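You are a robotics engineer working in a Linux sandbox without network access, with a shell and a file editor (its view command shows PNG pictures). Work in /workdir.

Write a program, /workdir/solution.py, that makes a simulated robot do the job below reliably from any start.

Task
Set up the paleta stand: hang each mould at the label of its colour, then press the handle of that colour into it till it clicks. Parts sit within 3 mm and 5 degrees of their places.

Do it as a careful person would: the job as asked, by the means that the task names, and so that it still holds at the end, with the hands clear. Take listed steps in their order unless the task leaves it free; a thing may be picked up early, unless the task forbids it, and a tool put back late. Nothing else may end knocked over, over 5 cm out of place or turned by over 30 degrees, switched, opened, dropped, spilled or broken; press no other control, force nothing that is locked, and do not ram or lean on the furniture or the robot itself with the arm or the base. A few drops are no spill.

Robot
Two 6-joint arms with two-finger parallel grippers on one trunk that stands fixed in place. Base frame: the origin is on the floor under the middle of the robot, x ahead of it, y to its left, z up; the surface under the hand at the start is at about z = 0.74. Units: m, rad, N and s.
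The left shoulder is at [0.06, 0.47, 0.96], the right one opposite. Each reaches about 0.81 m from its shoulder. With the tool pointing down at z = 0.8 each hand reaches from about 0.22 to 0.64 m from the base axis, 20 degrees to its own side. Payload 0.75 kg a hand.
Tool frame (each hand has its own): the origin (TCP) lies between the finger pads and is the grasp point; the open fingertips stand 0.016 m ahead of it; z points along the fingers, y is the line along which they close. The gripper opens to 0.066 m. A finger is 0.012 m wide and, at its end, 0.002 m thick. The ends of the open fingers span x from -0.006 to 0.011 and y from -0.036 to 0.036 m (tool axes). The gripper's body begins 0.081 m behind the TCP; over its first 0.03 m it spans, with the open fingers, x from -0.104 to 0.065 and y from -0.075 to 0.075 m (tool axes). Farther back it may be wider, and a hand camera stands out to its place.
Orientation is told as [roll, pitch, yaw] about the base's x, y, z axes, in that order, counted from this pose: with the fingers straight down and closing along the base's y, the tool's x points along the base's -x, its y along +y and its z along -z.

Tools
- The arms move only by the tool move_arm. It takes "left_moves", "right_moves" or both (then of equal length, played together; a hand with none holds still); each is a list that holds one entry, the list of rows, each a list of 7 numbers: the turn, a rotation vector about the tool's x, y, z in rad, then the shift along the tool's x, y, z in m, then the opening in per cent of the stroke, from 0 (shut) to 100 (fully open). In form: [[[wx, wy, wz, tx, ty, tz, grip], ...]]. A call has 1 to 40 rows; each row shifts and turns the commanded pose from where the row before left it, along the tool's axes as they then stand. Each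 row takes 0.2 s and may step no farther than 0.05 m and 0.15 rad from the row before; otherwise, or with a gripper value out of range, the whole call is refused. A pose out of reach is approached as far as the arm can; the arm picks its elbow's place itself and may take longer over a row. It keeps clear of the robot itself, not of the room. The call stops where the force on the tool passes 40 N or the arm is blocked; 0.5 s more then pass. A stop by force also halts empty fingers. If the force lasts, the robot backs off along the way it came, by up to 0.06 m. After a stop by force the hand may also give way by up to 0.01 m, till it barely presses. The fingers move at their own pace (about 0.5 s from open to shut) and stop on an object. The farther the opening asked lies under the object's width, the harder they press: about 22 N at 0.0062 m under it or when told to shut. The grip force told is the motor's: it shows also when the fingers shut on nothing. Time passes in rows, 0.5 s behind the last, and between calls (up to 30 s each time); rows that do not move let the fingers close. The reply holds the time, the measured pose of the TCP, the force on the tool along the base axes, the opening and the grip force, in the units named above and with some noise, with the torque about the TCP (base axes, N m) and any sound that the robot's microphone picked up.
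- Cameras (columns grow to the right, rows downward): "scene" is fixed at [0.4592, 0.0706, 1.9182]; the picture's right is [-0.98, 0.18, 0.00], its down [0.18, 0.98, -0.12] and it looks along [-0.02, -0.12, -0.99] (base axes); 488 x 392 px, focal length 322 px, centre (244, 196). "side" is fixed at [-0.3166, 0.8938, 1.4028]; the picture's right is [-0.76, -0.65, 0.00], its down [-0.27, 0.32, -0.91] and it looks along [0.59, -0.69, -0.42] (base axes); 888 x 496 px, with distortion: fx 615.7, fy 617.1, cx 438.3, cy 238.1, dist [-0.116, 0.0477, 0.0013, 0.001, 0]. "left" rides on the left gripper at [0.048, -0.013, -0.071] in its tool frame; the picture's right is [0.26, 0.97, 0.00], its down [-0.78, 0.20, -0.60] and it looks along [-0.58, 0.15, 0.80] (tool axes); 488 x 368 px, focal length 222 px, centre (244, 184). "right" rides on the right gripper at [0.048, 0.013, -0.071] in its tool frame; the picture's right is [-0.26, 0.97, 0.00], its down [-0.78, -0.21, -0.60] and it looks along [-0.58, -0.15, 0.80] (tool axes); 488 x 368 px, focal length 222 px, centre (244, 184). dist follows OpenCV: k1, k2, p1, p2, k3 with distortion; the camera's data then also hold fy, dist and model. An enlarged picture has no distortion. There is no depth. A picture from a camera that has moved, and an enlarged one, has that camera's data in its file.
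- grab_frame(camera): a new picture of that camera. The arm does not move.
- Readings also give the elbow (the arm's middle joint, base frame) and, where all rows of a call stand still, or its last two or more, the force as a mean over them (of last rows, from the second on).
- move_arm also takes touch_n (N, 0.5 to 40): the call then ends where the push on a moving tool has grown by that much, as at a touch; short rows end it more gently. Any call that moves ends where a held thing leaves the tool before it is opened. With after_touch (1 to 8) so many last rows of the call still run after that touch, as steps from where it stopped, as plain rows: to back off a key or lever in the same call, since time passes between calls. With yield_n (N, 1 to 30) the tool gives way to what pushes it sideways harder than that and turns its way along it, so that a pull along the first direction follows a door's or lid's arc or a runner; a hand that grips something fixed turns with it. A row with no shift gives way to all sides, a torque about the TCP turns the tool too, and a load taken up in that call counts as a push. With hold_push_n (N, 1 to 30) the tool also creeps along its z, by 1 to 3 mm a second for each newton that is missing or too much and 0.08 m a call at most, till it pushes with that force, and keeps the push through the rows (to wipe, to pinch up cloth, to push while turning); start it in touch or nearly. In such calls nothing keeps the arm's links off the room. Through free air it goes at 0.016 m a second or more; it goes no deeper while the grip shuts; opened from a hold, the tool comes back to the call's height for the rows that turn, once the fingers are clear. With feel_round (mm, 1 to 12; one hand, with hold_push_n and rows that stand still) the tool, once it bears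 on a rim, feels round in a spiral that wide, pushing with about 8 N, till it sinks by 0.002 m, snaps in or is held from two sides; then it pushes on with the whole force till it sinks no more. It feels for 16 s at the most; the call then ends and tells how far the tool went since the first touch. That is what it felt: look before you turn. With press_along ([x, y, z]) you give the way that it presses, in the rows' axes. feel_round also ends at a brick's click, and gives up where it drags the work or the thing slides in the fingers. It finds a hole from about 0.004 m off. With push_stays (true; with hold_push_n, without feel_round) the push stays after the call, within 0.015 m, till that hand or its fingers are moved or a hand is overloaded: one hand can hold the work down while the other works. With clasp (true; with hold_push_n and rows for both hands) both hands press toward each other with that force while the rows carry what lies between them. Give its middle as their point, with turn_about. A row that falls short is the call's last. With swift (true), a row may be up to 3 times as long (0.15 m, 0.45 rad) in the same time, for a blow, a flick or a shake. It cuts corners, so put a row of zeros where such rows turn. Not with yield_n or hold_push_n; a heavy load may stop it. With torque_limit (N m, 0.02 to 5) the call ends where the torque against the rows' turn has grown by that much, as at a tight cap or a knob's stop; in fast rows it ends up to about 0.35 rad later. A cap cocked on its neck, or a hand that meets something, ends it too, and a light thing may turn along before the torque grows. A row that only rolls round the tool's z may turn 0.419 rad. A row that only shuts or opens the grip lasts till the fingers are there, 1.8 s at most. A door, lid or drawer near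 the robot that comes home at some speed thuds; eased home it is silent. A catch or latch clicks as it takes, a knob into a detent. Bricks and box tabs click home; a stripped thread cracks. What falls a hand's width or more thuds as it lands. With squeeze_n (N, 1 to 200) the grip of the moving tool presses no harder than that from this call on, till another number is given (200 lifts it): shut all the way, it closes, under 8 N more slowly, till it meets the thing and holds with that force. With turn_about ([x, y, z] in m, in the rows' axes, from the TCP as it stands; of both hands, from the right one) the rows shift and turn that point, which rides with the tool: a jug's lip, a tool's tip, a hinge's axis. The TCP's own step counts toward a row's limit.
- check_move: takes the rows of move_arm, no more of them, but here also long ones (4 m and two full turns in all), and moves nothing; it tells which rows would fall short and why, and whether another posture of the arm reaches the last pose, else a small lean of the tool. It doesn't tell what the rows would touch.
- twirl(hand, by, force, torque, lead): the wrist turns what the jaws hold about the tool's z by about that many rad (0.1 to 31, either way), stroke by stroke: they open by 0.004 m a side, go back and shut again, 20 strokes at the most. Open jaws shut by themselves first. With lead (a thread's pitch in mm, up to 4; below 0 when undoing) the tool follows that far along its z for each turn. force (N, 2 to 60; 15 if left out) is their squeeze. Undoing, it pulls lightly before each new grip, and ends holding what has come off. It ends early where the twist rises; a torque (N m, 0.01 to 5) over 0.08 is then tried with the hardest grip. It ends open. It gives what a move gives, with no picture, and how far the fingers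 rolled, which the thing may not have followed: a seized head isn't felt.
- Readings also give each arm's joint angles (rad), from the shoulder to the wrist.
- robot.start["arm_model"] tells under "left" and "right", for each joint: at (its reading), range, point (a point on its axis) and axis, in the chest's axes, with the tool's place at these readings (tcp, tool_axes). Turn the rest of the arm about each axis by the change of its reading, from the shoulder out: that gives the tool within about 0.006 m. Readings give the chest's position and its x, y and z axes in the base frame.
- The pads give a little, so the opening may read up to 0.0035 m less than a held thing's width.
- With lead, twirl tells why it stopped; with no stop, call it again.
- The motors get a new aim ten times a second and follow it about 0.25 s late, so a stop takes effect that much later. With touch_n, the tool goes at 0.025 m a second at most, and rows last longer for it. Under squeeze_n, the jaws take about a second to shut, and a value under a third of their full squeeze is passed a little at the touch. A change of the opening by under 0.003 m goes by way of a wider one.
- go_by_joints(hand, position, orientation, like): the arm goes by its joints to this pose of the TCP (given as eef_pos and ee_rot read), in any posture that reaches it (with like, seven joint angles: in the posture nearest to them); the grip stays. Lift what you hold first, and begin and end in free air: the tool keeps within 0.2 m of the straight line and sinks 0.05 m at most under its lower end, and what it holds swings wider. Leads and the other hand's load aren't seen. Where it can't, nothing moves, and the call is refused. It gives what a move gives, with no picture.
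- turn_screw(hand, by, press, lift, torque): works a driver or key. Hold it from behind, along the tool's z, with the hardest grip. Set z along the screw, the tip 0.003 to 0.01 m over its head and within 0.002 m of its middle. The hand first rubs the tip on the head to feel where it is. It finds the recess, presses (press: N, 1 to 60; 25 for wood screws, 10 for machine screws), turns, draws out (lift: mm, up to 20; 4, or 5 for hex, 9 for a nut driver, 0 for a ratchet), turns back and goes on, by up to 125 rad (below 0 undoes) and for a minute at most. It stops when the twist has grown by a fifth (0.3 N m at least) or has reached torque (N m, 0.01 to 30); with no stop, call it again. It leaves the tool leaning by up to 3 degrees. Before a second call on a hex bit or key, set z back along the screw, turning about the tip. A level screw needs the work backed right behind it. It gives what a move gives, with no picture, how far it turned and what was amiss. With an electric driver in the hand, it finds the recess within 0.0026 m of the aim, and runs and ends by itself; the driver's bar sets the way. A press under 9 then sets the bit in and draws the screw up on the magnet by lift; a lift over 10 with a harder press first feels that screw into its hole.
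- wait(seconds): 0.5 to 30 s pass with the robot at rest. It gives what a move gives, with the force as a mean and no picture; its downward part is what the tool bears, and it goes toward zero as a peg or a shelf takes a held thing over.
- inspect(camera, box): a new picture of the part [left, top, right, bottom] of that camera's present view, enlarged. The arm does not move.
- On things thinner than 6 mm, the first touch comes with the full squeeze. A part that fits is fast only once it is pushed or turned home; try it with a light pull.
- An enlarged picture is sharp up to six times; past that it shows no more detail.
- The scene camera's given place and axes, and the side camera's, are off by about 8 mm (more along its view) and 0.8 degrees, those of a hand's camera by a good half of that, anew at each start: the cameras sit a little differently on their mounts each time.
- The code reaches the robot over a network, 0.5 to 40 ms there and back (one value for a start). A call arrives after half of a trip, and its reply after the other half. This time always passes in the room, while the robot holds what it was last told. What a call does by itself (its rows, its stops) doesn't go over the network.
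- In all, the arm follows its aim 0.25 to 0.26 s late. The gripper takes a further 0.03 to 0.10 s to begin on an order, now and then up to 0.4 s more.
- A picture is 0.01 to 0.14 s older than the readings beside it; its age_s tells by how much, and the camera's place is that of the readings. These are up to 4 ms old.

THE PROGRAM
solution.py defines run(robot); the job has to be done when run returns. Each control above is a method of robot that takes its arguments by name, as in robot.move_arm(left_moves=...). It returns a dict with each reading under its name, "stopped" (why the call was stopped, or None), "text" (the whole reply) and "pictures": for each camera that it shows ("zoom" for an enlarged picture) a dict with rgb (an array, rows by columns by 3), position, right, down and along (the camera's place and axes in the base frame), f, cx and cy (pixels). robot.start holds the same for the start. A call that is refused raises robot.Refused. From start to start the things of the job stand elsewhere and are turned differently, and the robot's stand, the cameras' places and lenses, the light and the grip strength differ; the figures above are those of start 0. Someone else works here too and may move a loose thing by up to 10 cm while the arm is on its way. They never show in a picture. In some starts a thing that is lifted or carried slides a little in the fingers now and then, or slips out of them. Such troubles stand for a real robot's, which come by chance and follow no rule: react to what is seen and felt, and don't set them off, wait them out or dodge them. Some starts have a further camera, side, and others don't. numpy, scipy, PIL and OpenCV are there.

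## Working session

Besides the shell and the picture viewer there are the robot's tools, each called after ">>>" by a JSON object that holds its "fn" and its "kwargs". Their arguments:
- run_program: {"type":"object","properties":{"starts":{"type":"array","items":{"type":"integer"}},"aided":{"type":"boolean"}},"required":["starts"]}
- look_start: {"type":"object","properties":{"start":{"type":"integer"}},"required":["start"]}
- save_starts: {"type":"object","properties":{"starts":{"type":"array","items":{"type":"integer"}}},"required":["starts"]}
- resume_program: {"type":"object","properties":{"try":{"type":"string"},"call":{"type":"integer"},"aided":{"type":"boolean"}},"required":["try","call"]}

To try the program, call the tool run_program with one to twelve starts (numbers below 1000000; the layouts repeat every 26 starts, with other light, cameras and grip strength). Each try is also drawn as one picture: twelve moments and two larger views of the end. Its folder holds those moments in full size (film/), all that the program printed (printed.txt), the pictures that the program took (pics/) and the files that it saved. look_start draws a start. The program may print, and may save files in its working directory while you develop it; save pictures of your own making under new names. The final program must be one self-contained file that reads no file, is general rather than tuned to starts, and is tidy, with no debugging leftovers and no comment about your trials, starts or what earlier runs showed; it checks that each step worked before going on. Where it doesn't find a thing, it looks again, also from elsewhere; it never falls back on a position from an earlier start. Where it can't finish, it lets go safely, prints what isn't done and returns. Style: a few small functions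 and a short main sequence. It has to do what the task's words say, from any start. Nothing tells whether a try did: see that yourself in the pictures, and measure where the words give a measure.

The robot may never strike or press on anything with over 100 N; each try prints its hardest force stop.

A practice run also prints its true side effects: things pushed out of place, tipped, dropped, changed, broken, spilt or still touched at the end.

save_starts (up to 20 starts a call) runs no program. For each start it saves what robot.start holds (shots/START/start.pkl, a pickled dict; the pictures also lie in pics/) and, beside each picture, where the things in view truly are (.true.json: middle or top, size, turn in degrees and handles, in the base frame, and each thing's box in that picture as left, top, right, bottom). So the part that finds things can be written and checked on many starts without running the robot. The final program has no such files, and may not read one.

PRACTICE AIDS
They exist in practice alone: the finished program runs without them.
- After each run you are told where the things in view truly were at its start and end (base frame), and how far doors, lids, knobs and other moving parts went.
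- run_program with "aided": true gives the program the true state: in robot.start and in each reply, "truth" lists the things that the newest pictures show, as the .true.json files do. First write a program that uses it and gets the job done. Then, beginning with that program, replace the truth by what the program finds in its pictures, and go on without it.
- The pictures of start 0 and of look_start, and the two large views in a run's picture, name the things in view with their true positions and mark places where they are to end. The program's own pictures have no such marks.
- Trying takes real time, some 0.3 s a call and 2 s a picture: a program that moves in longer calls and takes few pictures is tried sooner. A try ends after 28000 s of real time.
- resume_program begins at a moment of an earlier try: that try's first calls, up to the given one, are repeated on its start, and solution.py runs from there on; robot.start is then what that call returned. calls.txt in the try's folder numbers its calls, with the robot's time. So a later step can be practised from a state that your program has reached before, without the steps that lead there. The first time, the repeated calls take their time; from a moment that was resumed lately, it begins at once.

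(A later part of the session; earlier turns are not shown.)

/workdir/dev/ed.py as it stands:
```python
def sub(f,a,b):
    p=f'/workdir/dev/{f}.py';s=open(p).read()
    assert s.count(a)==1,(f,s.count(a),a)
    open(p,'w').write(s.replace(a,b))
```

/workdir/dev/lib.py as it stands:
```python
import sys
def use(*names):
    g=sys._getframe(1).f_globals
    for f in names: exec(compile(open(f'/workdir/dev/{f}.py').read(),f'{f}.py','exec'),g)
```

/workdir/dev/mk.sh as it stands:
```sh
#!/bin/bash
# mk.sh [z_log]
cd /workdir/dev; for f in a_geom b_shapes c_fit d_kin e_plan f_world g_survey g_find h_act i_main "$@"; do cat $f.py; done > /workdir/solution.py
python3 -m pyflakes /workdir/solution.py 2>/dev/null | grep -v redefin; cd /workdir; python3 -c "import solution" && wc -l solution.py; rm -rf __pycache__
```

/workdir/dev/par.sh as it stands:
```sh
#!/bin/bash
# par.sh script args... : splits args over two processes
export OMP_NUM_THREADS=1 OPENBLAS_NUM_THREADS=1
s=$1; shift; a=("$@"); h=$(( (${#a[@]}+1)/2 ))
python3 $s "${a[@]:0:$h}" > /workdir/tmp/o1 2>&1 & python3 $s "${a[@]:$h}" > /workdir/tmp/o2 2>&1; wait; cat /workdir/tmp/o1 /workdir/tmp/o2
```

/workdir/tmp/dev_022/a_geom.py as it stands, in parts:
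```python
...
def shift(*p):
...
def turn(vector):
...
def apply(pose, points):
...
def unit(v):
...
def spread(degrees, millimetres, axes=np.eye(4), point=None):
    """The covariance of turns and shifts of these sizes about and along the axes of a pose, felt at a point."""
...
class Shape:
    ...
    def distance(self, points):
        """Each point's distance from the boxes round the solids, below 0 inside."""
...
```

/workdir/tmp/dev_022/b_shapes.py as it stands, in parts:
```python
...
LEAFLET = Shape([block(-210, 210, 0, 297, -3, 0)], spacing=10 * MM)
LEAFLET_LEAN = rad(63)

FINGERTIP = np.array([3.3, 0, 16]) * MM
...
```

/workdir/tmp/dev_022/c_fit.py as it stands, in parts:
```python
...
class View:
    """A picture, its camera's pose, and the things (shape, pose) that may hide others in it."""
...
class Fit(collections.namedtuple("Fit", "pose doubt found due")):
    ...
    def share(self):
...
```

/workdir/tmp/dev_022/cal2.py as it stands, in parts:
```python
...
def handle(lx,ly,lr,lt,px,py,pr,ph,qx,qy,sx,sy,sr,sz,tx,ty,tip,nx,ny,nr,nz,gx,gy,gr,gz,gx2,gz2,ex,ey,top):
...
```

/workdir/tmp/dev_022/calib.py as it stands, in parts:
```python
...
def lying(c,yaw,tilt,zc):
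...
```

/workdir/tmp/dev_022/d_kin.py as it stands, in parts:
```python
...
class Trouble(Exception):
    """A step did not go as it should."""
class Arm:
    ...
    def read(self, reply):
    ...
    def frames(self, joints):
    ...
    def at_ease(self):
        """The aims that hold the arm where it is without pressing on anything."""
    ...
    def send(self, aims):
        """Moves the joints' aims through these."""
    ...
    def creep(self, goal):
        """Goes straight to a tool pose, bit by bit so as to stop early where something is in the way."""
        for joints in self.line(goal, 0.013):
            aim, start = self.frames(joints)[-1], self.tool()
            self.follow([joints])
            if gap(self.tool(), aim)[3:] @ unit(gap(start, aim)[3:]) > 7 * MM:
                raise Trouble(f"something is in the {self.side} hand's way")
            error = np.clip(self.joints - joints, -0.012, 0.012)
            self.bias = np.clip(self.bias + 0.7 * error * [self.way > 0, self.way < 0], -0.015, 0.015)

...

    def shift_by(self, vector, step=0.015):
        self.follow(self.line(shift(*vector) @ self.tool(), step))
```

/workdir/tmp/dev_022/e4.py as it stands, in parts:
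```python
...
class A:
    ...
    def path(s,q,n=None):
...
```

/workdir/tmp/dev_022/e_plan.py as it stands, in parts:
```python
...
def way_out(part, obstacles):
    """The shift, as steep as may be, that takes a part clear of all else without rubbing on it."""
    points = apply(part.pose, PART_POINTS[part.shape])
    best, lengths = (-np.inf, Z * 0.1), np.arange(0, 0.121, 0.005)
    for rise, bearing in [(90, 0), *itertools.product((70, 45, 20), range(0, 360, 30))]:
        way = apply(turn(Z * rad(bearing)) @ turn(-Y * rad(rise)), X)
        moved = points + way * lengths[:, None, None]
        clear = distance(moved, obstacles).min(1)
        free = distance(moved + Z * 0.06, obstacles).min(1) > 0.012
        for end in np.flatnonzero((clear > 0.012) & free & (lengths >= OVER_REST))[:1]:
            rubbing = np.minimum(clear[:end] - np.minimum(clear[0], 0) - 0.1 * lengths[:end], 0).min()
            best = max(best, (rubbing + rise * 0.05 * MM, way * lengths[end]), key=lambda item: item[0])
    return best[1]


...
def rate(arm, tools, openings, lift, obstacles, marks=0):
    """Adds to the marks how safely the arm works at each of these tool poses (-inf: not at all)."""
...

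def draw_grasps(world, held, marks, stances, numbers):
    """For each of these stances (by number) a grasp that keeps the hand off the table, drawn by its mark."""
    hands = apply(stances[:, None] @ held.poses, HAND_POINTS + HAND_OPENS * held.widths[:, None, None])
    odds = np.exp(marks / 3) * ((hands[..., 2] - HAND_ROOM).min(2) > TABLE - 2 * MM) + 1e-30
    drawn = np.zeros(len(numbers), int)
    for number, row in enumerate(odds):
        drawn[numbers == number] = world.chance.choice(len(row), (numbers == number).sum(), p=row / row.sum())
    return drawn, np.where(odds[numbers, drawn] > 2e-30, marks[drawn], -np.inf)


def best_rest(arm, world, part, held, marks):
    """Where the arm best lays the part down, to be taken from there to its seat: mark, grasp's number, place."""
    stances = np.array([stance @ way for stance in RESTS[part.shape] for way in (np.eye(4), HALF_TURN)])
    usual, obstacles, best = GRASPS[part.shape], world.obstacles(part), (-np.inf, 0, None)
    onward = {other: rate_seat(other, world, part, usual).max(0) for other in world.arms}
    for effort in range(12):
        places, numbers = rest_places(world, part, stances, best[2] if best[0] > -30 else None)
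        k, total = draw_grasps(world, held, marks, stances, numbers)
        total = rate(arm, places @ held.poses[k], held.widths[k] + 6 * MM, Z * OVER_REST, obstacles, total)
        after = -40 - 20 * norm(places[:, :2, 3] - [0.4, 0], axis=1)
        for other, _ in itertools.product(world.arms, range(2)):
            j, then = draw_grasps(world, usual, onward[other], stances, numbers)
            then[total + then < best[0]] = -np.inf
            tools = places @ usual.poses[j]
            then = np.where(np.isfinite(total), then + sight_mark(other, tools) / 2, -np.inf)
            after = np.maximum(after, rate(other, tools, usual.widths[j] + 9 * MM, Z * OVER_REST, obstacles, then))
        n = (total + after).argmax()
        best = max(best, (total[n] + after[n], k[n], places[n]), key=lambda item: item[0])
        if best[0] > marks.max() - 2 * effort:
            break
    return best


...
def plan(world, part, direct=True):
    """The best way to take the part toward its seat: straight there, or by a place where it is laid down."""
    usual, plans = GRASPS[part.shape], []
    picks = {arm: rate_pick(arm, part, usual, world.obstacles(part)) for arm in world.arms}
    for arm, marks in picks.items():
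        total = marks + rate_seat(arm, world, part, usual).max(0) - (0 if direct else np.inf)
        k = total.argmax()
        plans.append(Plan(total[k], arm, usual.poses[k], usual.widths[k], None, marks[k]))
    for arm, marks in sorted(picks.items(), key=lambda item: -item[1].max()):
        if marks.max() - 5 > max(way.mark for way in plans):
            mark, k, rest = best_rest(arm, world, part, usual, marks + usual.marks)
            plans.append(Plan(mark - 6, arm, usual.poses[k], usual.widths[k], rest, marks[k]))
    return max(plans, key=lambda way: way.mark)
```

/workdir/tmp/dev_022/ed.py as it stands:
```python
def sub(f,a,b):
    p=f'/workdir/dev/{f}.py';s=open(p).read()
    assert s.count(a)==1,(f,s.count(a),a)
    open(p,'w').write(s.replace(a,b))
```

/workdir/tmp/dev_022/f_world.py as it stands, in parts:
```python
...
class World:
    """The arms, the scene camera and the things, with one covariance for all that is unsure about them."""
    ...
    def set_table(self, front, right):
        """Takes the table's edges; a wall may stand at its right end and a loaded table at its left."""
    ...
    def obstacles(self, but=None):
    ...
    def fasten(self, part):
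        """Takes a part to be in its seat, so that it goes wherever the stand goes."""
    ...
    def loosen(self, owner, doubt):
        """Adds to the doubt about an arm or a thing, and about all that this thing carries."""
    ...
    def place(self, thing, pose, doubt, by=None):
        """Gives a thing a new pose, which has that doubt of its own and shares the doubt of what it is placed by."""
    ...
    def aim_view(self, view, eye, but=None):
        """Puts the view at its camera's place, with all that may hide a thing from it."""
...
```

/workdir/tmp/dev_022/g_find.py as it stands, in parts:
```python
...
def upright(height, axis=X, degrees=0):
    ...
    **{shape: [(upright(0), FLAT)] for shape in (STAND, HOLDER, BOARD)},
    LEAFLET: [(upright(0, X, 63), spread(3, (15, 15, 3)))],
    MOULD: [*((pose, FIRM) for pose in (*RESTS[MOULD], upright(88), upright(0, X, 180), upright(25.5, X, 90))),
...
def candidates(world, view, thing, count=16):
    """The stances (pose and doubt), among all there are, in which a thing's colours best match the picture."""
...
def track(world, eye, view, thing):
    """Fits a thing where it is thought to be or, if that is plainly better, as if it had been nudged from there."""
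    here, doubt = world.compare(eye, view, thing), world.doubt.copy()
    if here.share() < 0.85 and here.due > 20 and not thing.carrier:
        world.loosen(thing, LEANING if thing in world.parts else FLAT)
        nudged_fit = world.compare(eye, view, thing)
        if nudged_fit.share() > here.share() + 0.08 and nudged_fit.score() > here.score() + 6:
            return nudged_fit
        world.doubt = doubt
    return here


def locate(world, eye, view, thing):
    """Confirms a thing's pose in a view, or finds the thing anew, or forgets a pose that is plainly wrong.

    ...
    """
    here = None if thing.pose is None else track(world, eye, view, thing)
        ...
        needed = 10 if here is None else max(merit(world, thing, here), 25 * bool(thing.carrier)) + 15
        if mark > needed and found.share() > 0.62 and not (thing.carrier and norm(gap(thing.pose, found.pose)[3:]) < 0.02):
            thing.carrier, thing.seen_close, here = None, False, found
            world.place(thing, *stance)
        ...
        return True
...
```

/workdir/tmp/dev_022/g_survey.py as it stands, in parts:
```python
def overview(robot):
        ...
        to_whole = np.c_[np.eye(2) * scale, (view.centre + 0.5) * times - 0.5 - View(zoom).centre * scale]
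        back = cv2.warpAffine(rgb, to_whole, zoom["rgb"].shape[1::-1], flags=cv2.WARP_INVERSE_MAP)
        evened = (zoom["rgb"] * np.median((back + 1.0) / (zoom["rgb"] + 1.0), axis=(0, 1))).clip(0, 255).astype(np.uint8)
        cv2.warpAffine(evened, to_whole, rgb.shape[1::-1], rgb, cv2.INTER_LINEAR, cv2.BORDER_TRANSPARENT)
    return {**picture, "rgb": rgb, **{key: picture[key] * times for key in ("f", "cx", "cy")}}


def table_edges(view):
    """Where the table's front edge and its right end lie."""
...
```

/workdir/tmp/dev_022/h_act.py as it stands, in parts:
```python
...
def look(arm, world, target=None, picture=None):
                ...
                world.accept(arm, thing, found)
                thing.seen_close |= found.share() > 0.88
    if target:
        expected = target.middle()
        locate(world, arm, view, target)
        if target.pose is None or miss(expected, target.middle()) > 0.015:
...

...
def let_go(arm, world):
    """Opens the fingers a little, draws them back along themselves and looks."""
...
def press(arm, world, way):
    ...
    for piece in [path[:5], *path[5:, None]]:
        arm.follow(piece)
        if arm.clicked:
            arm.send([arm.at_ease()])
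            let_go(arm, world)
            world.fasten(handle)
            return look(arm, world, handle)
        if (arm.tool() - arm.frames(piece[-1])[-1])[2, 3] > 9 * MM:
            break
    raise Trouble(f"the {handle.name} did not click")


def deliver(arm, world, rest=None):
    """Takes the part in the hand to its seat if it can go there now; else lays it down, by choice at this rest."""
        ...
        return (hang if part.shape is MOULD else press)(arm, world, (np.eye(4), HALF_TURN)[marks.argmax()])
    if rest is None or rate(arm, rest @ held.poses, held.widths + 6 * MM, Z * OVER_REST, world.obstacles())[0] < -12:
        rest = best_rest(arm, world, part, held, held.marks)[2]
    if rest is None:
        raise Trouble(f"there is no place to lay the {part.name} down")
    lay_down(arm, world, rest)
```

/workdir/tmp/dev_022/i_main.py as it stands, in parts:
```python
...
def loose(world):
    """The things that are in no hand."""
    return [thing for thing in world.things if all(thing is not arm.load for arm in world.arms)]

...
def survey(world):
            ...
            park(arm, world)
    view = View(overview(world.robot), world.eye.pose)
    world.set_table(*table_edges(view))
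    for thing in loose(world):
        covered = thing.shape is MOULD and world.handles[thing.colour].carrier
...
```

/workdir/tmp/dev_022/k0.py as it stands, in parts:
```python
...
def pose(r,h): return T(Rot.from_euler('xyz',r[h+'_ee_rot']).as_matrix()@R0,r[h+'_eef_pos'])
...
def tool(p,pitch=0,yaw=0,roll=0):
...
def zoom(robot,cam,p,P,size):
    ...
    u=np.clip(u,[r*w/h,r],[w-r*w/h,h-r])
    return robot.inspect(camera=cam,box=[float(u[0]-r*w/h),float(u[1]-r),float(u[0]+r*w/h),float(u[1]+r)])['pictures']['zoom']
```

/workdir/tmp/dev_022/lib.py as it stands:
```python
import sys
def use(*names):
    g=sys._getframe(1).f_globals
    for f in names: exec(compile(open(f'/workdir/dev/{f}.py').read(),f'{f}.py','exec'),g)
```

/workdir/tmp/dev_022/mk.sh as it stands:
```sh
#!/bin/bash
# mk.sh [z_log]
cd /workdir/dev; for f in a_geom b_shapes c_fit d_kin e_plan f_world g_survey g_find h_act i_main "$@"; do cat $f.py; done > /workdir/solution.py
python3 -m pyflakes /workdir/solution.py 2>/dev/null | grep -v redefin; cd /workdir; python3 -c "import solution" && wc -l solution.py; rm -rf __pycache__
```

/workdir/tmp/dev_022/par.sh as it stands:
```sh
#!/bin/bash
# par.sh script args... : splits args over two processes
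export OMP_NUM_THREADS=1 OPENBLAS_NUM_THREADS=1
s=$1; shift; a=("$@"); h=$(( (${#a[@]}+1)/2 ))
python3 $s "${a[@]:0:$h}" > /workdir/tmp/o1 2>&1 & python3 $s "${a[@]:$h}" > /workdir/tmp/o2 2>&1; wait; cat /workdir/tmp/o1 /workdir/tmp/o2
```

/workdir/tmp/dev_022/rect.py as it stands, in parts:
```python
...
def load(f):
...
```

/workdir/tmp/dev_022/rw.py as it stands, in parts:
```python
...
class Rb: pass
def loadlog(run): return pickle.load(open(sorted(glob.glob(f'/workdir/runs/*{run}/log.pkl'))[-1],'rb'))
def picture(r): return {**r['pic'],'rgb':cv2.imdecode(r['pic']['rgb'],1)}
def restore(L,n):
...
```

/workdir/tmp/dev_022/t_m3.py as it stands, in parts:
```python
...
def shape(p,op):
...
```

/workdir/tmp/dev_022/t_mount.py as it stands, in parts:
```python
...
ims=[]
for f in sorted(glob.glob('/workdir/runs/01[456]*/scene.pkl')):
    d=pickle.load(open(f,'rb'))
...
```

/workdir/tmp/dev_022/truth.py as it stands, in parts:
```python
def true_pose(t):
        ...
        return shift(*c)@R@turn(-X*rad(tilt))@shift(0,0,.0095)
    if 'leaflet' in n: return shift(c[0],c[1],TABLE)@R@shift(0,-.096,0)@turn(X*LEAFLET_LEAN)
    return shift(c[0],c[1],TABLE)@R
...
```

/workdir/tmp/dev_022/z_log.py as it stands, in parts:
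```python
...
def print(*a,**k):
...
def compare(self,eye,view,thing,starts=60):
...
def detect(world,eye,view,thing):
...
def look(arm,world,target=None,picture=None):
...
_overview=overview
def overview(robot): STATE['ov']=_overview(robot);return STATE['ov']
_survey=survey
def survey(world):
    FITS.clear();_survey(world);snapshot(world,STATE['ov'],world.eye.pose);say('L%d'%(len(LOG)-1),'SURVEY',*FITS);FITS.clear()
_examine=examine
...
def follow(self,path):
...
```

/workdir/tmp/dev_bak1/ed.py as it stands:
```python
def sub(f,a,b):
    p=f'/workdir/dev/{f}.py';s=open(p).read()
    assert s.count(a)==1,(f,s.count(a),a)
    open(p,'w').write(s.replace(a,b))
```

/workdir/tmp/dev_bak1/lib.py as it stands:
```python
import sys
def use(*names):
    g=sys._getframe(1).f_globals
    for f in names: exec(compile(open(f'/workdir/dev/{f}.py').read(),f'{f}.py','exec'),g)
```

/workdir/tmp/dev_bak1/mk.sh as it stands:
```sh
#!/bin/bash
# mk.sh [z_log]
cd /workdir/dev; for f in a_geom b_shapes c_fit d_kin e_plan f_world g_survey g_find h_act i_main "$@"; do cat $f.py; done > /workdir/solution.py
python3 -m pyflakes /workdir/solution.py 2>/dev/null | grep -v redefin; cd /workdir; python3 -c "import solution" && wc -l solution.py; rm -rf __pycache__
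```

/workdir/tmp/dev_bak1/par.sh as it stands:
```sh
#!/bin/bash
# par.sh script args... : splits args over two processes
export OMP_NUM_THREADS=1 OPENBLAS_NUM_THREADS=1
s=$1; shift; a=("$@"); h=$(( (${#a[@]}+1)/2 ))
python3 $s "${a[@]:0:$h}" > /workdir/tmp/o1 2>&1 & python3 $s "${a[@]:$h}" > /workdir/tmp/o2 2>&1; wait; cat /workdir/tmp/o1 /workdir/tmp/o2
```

View /workdir/tmp/a.png

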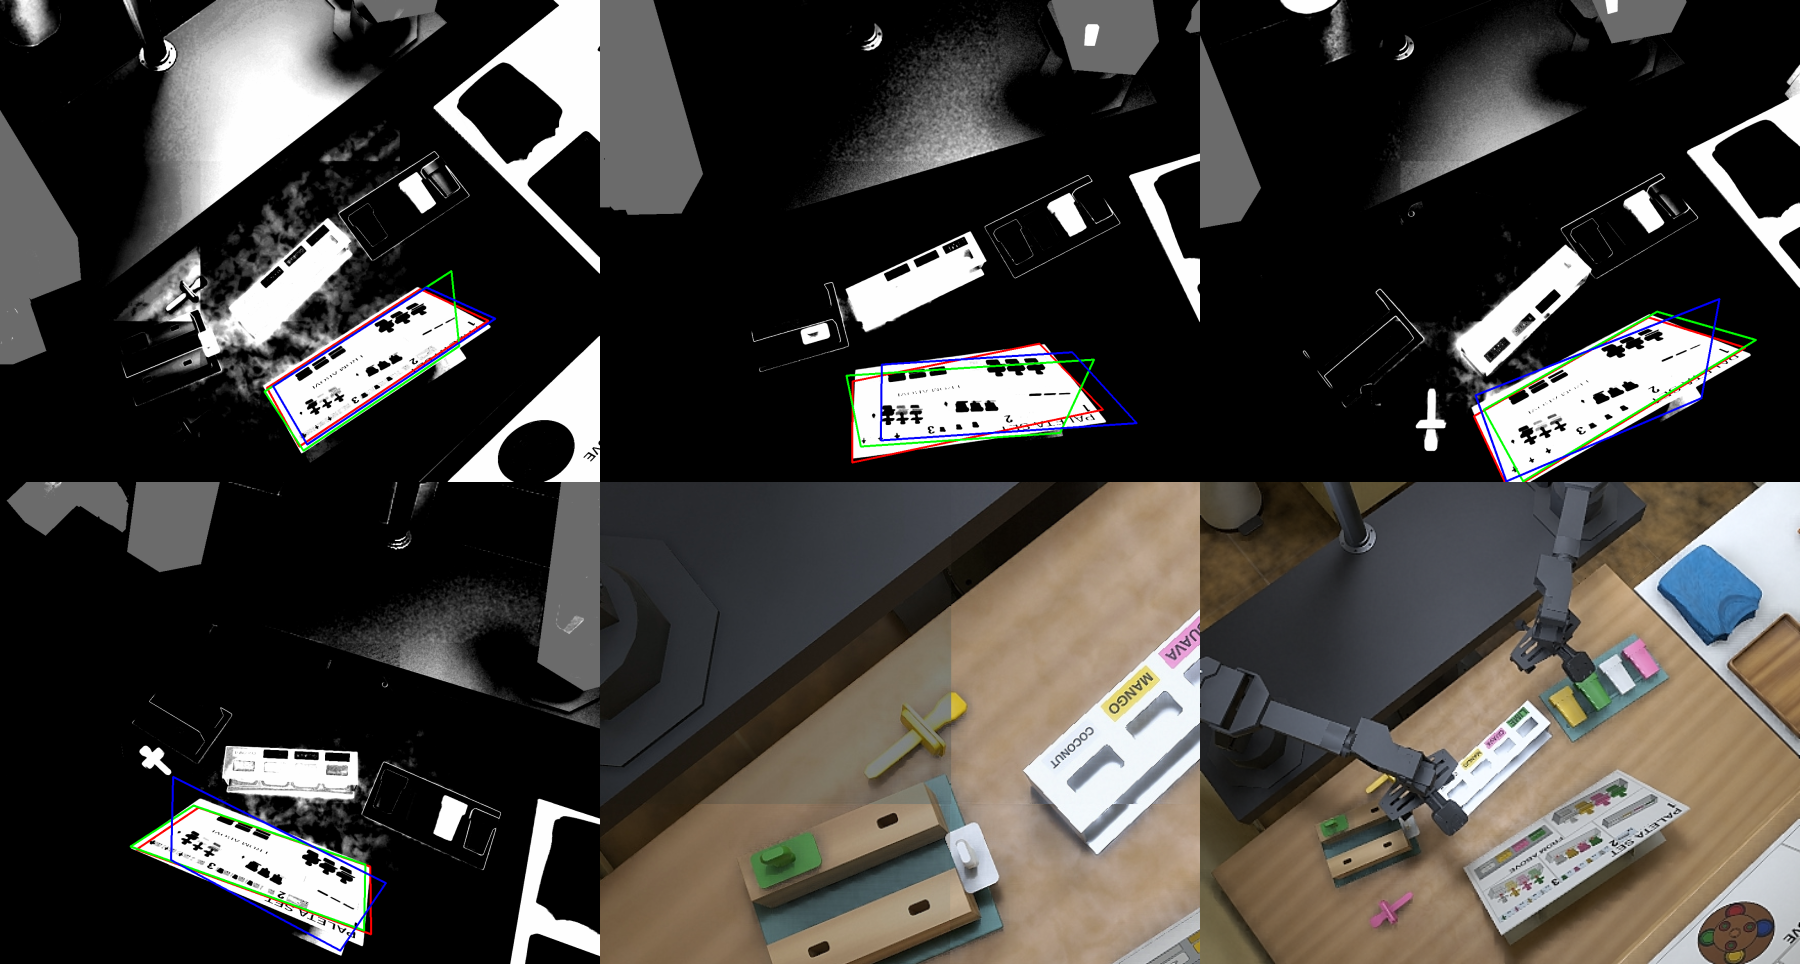

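```bash
cd /workdir/dev && cat > /workdir/tmp/d2.py <<'EOF'
import sys;sys.path.insert(0,'/workdir/dev')
exec(open('/workdir/dev/rw.py').read())
for s in (5,7,6,8,9):
    L=loadlog(f'023_start{s}');r=L[0];rb=Rb();rb.start=pickle.load(open(f'/workdir/shots/{s}/start.pkl','rb'));w=World(rb)
    tr=[t for x in L for t in x['truth'] or [] if 'leaflet' in t['name']][0]
    for a in w.arms: a.joints=PARKED[a.side]
    v=View(picture(r));w.set_table(*table_edges(v));w.aim_view(v,w.eye,w.leaflet)
    print(s,tr['centre'],tr['yaw'],tr['size'] if 'size' in tr else '')
    for p,d in candidates(w,v,w.leaflet)[:4]:
        o=[]
        for k in range(3):
            w.place(w.leaflet,p,d);f=w.compare(w.eye,v,w.leaflet,24 if k==0 else 60)
            if k==0: o.append('%s %.0f'%((p[:2,3]*1000).round(),np.degrees(np.arctan2(p[1,0],p[0,0]))))
            p=f.pose;o.append('%d/%d %s %.0f t%.0f'%(f.found,f.due,(p[:3,3]*1000).round(),np.degrees(np.arctan2(p[1,0],p[0,0])),np.degrees(np.arccos(p[2,2]))))
        print('  ',' | '.join(o))
EOF
python3 /workdir/tmp/d2.py
```

```text
5 [0.679, -0.105, 0.873] -98.0 [0.42, 0.193, 0.265]
   [577. -99.] -98 | 89/111 [ 585. -105.  744.] -98 t63 | 89/109 [ 601. -108.  738.] -98 t66 | 89/108 [ 602. -108.  738.] -98 t67
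   [ 731. -121.] 82 | 64/112 [ 734. -125.  742.] 82 t63 | 93/114 [ 732. -128.  744.] 82 t61 | 93/114 [ 732. -129.  744.] 82 t61
   [583. -86.] -98 | 85/109 [602. -97. 733.] -98 t66 | 89/109 [ 602. -108.  737.] -98 t67 | 88/108 [ 602. -108.  738.] -98 t67
   [ 731. -114.] 82 | 89/114 [ 733. -115.  740.] 82 t61 | 95/114 [ 732. -129.  741.] 82 t61 | 95/114 [ 732. -129.  740.] 82 t61
7 [0.672, -0.057, 0.873] -100.0 [0.42, 0.193, 0.265]
   [584. -48.] -98 | 58/112 [572. -50. 740.] -98 t63 | 71/112 [574. -40. 732.] -99 t63 | 115/115 [575. -38. 746.] -101 t60
   [743. -75.] 75 | 73/110 [750. -76. 734.] 77 t63 | 70/110 [751. -74. 732.] 77 t63 | 69/110 [751. -69. 733.] 78 t63
   [598.  18.] -105 | 65/113 [601.  10. 741.] -104 t63 | 76/115 [588.   4. 745.] -103 t62 | 76/115 [586.   3. 748.] -102 t61
   [575. -98.] -98 | 44/112 [ 561. -109.  738.] -98 t63 | 46/112 [ 561. -104.  739.] -99 t63 | 76/116 [ 566. -108.  743.] -100 t62
6 [0.734, -0.022, 0.873] -92.0 [0.42, 0.193, 0.265]
   [643. -30.] -90 | 87/108 [646. -12. 727.] -91 t62 | 88/108 [645. -10. 723.] -91 t62 | 88/108 [645. -10. 723.] -91 t62
   [641.  -7.] -90 | 69/111 [648.   2. 742.] -91 t63 | 87/108 [646. -10. 723.] -91 t62 | 88/108 [645. -10. 723.] -91 t62
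   [802. -32.] 82 | 83/109 [800. -23. 742.] 87 t62 | 82/107 [800. -33. 748.] 88 t62 | 80/107 [800. -32. 754.] 88 t62
   [801. -25.] 90 | 81/107 [800. -31. 752.] 89 t63 | 80/107 [800. -32. 754.] 89 t63 | 80/106 [800. -32. 762.] 89 t63
8 [0.719, -0.024, 0.873] -92.0 [0.42, 0.193, 0.265]
   [610. -14.] -90 | 72/110 [599. -17. 728.] -91 t62 | 112/112 [601. -16. 755.] -93 t59 | 112/112 [601. -16. 755.] -93 t59
   [609. -27.] -90 | 70/110 [598. -24. 716.] -91 t62 | 73/110 [597. -25. 712.] -92 t62 | 111/113 [598. -22. 735.] -93 t58
   [768. -28.] 82 | 78/113 [763. -21. 738.] 85 t64 | 79/113 [761. -26. 741.] 86 t65 | 78/113 [761. -20. 741.] 87 t65
   [769. -15.] 82 | 77/113 [764. -13. 736.] 85 t64 | 82/113 [762. -17. 735.] 86 t65 | 80/113 [761. -19. 737.] 87 t65
9 [0.724, -0.008, 0.873] -93.0 [0.42, 0.193, 0.265]
   [631. -15.] -90 | 68/114 [636.  11. 737.] -91 t63 | 72/114 [638.  20. 736.] -92 t63 | 67/114 [638.  24. 735.] -92 t63
   [630. -46.] -90 | 78/114 [634. -20. 733.] -91 t63 | 92/114 [635.  -8. 738.] -93 t63 | 116/116 [619. -10. 742.] -93 t59
   [800. -12.] 90 | 67/110 [802.   1. 740.] 89 t63 | 66/110 [802.   4. 744.] 89 t63 | 70/111 [800. -21. 743.] 88 t62
   [802. -34.] 90 | 63/110 [801. -31. 745.] 89 t63 | 64/110 [800. -30. 748.] 89 t63 | 64/110 [800. -26. 751.] 88 t63
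```

```bash
cd /workdir/dev && cat > /workdir/tmp/d2.py <<'EOF'
import sys;sys.path.insert(0,'/workdir/dev')
exec(open('/workdir/dev/rw.py').read())
files={int(f[-12:-10])%26:f for f in glob.glob('/workdir/runs/01[456]*/scene.pkl')}
o=[]
for s in sys.argv[1:]:
    if '_' in s:
        L=loadlog(s);p=picture(L[0]);truth=[t for x in L for t in x['truth'] or []];n=int(s.split('start')[1])%26
    else:
        n=int(s);d=pickle.load(open(files[n],'rb'));p=d['scene'];truth=d['truth']
    rb=Rb();rb.start=pickle.load(open(f'/workdir/shots/{n}/start.pkl','rb'));rb.start['pictures']['scene']=p;w=World(rb)
    tr=[t for t in truth if 'leaflet' in t['name']]
    for a in w.arms: a.joints=PARKED[a.side] if '_' in s else np.array([0.7*SENSE[a.side][0]*-1,-1,2.05,0,2,0])
    k=488/p['rgb'].shape[1];p={**p,'rgb':cv2.resize(p['rgb'],None,fx=k,fy=k,interpolation=cv2.INTER_AREA),**{q:p[q]*k for q in('f','cx','cy')}}
    v=View(p);w.set_table(*table_edges(v));m,f,_=detect(w,w.eye,v,w.leaflet);P=f.pose
    e=(P[:2,3]+P[:2,1]/norm(P[:2,1])*.096-tr[0]['centre'][:2])*1000 if tr else np.zeros(2)
    o.append('%s:%.2f e%d,%d y%.0f t%.0f z%.0f'%(s.replace('start',''),f.share(),*e,np.degrees(np.arctan2(P[1,0],P[0,0]))-(tr[0]['yaw'] if tr else -90),np.degrees(np.arccos(P[2,2])),P[2,3]*1000-740))
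print(' | '.join(o))
EOF
./par.sh /workdir/tmp/d2.py 022_start{1,2,3,4} 023_start{5,6,7,8,9,10,11,12} $(seq 0 25)
```

```text
022_1:0.99 e-5,0 y-1 t60 z9 | 022_2:0.99 e4,4 y1 t60 z8 | 022_3:0.99 e-1,-4 y0 t59 z8 | 022_4:0.99 e2,2 y1 t59 z7 | 023_5:0.99 e-14,-9 y0 t59 z16 | 023_6:0.99 e-5,-7 y1 t59 z17 | 023_7:0.99 e-3,0 y-1 t59 z14 | 023_8:0.99 e-22,3 y-1 t59 z22 | 023_9:0.99 e-10,-5 y-0 t59 z10 | 023_10:0.99 e-11,-4 y0 t59 z10 | 023_11:0.99 e-20,2 y-1 t59 z20 | 023_12:0.99 e-10,9 y0 t59 z6 | 0:0.99 e0,0 y6 t59 z10 | 1:0.99 e0,0 y1 t59 z13 | 2:0.99 e0,0 y7 t60 z28 | 3:0.99 e0,0 y12 t59 z13 | 4:0.99 e0,0 y-5 t59 z9 | 5:0.99 e0,0 y-8 t59 z6 | 6:0.99 e0,0 y-2 t60 z26
7:0.99 e0,0 y-10 t59 z23 | 8:0.99 e0,0 y-2 t59 z7 | 9:0.99 e0,0 y-3 t59 z22 | 10:0.99 e0,0 y1 t59 z16 | 11:0.99 e0,0 y-10 t59 z12 | 12:0.99 e0,0 y-4 t60 z10 | 13:0.99 e0,0 y-8 t59 z20 | 14:0.99 e0,0 y-13 t58 z10 | 15:0.99 e0,0 y3 t59 z-4 | 16:0.99 e0,0 y13 t59 z17 | 17:0.99 e0,0 y-14 t60 z23 | 18:0.99 e0,0 y0 t59 z-2 | 19:0.99 e0,0 y-5 t59 z24 | 20:0.99 e0,0 y-10 t59 z-2 | 21:0.99 e0,0 y-2 t60 z18 | 22:0.99 e0,0 y1 t60 z12 | 23:0.99 e0,0 y7 t59 z13 | 24:0.99 e0,0 y-2 t59 z18 | 25:0.99 e0,0 y-3 t60 z19
```

```bash
cd /workdir/dev && python3 - <<'EOF'
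from ed import sub
# leaflet + stitching
sub('g_find',"LEAFLET: [(upright(0, X, 63), spread(3, (15, 15, 3)))],","LEAFLET: [(upright(10, X, 59), spread((1, 1, 4), (15, 15, 3)))],")
sub('b_shapes',"LEAFLET_LEAN = rad(63)\n","")
sub('truth',"@turn(X*LEAFLET_LEAN)","@turn(X*rad(60))")
sub('g_survey','''def overview(robot):
    """The scene camera's picture, with the table in it put together from enlarged pictures."""
    picture = robot.grab_frame(camera="scene")["pictures"]["scene"]
''','''def overview(robot, picture):
    """The scene camera's picture, with the table in it put together from enlarged pictures."""
''')
sub('g_survey','''        back = cv2.warpAffine(rgb, to_whole, zoom["rgb"].shape[1::-1], flags=cv2.WARP_INVERSE_MAP)
        evened = (zoom["rgb"] * np.median((back + 1.0) / (zoom["rgb"] + 1.0), axis=(0, 1))).clip(0, 255).astype(np.uint8)
''','''        back = cv2.warpAffine(rgb, to_whole, zoom["rgb"].shape[1::-1], None, cv2.WARP_INVERSE_MAP, cv2.BORDER_REPLICATE)
        wanted, had = (cv2.GaussianBlur(image + np.float32(1), (0, 0), 4 * times) for image in (back, zoom["rgb"]))
        evened = (zoom["rgb"] * wanted / had).clip(0, 255).astype(np.uint8)
''')
sub('i_main','''    view = View(overview(world.robot), world.eye.pose)
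    world.set_table(*table_edges(view))
''','''    picture = world.robot.grab_frame(camera="scene")["pictures"]["scene"]
    view = View(overview(world.robot, picture), world.eye.pose)
    world.set_table(*table_edges(view))
    locate(world, world.eye, View(picture), world.leaflet)
''')
sub('i_main','''    """The things that are in no hand."""
    return [thing for thing in world.things if all(''','''    """The things, other than the leaflet, that are in no hand."""
    return [thing for thing in world.things[1:] if all(''')
sub('z_log',"def overview(robot): STATE['ov']=_overview(robot);","def overview(robot,p): STATE['ov']=_overview(robot,p);")
# way out
sub('e_plan','''    best, lengths = (-np.inf, Z * 0.1), np.arange(0, 0.121, 0.005)
    for rise, bearing in [(90, 0), *itertools.product((70, 45, 20), range(0, 360, 30))]:
''','''    best, lengths = (-np.inf, Z * 0.1), np.arange(0, 0.121, 0.005)
    in_a_hole = part.pose[2, 2] > 0.9 and distance(points, obstacles).min() < -7 * MM
    for rise, bearing in [(90, 0), *itertools.product(() if in_a_hole else (70, 45, 20), range(0, 360, 30))]:
''')
# creep
sub('d_kin',"if gap(self.tool(), aim)[3:] @ unit(gap(start, aim)[3:]) > 7 * MM:","if gap(self.tool(), aim)[3:] * [1, 1, 0.65] @ unit(gap(start, aim)[3:]) > 7 * MM:")
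sub('d_kin','''    def shift_by(self''','''    def feel_down(self, force):
        """Presses straight down, feeling round for the way in."""
        self.read(self.robot.move_arm(**{f"{self.side}_moves": [[[0] * 6 + [100 * self.opening / OPEN]] * 2]},
                                      hold_push_n=force, feel_round=5, press_along=(-self.tool()[2, :3]).tolist()))
        self.aim, self.in_step = self.joints, False

    def shift_by(self''')
sub('h_act','''        arm.follow(piece)
        if arm.clicked:
            arm.send([arm.at_ease()])
            let_go(arm, world)
            world.fasten(handle)
            return look(arm, world, handle)
        if (arm.tool() - arm.frames(piece[-1])[-1])[2, 3] > 9 * MM:
            break
    raise Trouble(f"the {handle.name} did not click")
''','''        arm.follow(piece)
        if arm.clicked or (arm.tool() - arm.frames(piece[-1])[-1])[2, 3] > 8 * MM:
            break
    if not arm.clicked:
        arm.feel_down(16)
    arm.send([arm.at_ease()])
    if not arm.clicked:
        raise Trouble(f"the {handle.name} did not click")
    let_go(arm, world)
    world.fasten(handle)
    look(arm, world, handle)
''')
# tilted rests
sub('e_plan','''def draw_grasps(world''','''def off_table(held, stances):
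    """For each stance and grasp, whether the hand stays off the table."""
    hands = apply(stances[:, None] @ held.poses, HAND_POINTS + HAND_OPENS * held.widths[:, None, None])
    return (hands[..., 2] - HAND_ROOM).min(2) > TABLE - 2 * MM


def both_ways(stances):
    return np.array([stance @ way for stance in stances for way in (np.eye(4), HALF_TURN)])


def tilted_rests(shape, held):
    """The lowest stances in which a part in an awkward grasp can be put on the table, to tip over by itself."""
    stances = both_ways([lying(shape, axis, degrees) for axis in (X, Y) for degrees in range(0, 181, 10)])
    stances = stances[off_table(held, shift(0, 0, -4 * MM) @ stances)[:, 0]]
    return stances[np.argsort(apply(stances, shape.centre)[:, 2])[:3]]


def draw_grasps(world''')
sub('e_plan','''    hands = apply(stances[:, None] @ held.poses, HAND_POINTS + HAND_OPENS * held.widths[:, None, None])
    odds = np.exp(marks / 3) * ((hands[..., 2] - HAND_ROOM).min(2) > TABLE - 2 * MM) + 1e-30
''','''    odds = np.exp(marks / 3) * off_table(held, stances) + 1e-30
''')
sub('e_plan','''def best_rest(arm, world, part, held, marks):''','''def best_rest(arm, world, part, held, marks, stances):''')
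sub('e_plan','''    stances = np.array([stance @ way for stance in RESTS[part.shape] for way in (np.eye(4), HALF_TURN)])
''','')
sub('e_plan',"best_rest(arm, world, part, usual, marks + usual.marks)","best_rest(arm, world, part, usual, marks + usual.marks, both_ways(RESTS[part.shape]))")
sub('h_act','''    if rest is None or rate(arm, rest @ held.poses, held.widths + 6 * MM, Z * OVER_REST, world.obstacles())[0] < -12:
        rest = best_rest(arm, world, part, held, held.marks)[2]
    if rest is None:
''','''    for stances in (both_ways(RESTS[part.shape]), tilted_rests(part.shape, held)):
        if rest is None or rate(arm, rest @ held.poses, held.widths + 6 * MM, Z * OVER_REST, world.obstacles())[0] < -12:
            rest = best_rest(arm, world, part, held, held.marks, stances)[2]
    if rest is None:
''')
# phantoms, nudged fits
sub('h_act','''                thing.seen_close |= found.share() > 0.88
''','''                thing.seen_close |= found.share() > 0.88
            elif found.due > 40 and found.share() < 0.35 and not thing.carrier:
                thing.seen_close = False
''')
sub('g_find','''        if mark > needed and found.share() > 0.62 and not (thing.carrier and norm(gap(thing.pose, found.pose)[3:]) < 0.02):
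''','''        plain = mark > needed and found.share() > (0.72 if thing.colour == "white" else 0.62)
        if plain and not (thing.carrier and norm(gap(thing.pose, found.pose)[3:]) < 0.02):
''')
sub('g_find','''        world.loosen(thing, LEANING if thing in world.parts else FLAT)
''','''        world.loosen(thing, spread(8, (6, 6, 2)) if thing in world.parts else FLAT)
        if eye in world.arms:
            eye_shift = np.diag(np.repeat([0, 3 * MM], [6, 3]) ** 2)
            world.loosen(eye, eye_shift)
''')
sub('g_find','''            eye_shift = np.diag(np.repeat([0, 3 * MM], [6, 3]) ** 2)
            world.loosen(eye, eye_shift)
''','''            world.loosen(eye, np.diag(np.repeat([0, 3 * MM], [6, 3]) ** 2))
''')
EOF
./mk.sh z_log
cat > /workdir/tmp/d1.py <<'EOF'
import sys;sys.path.insert(0,'/workdir/dev')
exec(open('/workdir/dev/rw.py').read())
for run,n in (('023_start6',102),('023_start8',37)):
    L=loadlog(run);w,arm,v=restore(L,n);part=arm.load
    held=Grasps(inv(arm.grip)[None],np.array([arm.width]),np.zeros(1));t0=time.time()
    st=tilted_rests(part.shape,held);print(np.degrees(np.arccos(st[:,2,2])),apply(st,part.shape.centre)[:,2])
    m,_,rest=best_rest(arm,w,part,held,held.marks,st);print(m,rest[:3,3],np.degrees(np.arccos(rest[2,2])),time.time()-t0)
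    m,_,rest=best_rest(arm,w,part,held,held.marks,both_ways(RESTS[part.shape]));print(m,time.time()-t0)
L=loadlog('023_start5');w,arm,v=restore(L,68);print(way_out(w.handles['green'],w.obstacles(w.handles['green'])),way_out(w.handles['white'],w.obstacles(w.handles['white'])))
EOF
python3 /workdir/tmp/d1.py
```

```text
1726 solution.py
[70. 60. 60.] [0.76 0.77 0.77]
1.5969468415851944 [0.33 0.   0.78] 59.99999999999999 0.7985401153564453
-inf 4.720408916473389
[70. 60. 50.] [0.76 0.77 0.77]
-0.372890660755677 [ 0.35 -0.12  0.8 ] 50.0 0.9402413368225098
-inf 3.665968179702759
[0.   0.   0.07] [0.   0.   0.04]
```

```bash
cd /workdir/dev && python3 - <<'EOF'
from ed import sub
sub('h_act','''    for stances in (both_ways(RESTS[part.shape]), tilted_rests(part.shape, held)):
        if rest is None or rate(arm, rest @ held.poses, held.widths + 6 * MM, Z * OVER_REST, world.obstacles())[0] < -12:
            rest = best_rest(arm, world, part, held, held.marks, stances)[2]
''','''    if rest is None or rate(arm, rest @ held.poses, held.widths + 6 * MM, Z * OVER_REST, world.obstacles())[0] < -12:
        rest = best_rest(arm, world, part, held, held.marks, both_ways(RESTS[part.shape]))[2]
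    if rest is None:
        rest = best_rest(arm, world, part, held, held.marks, tilted_rests(part.shape, held))[2]
''')
sub('e_plan','''    stances = stances[off_table(held, shift(0, 0, -4 * MM) @ stances)[:, 0]]
    return stances[np.argsort(apply(stances, shape.centre)[:, 2])[:3]]
''','''    free = off_table(held, shift(0, 0, -4 * MM) @ stances)[:, 0]
    return stances[np.argsort(apply(stances, shape.centre)[:, 2] - free)[:3]]
''')
EOF
./mk.sh z_log
```

```text
1727 solution.py
```

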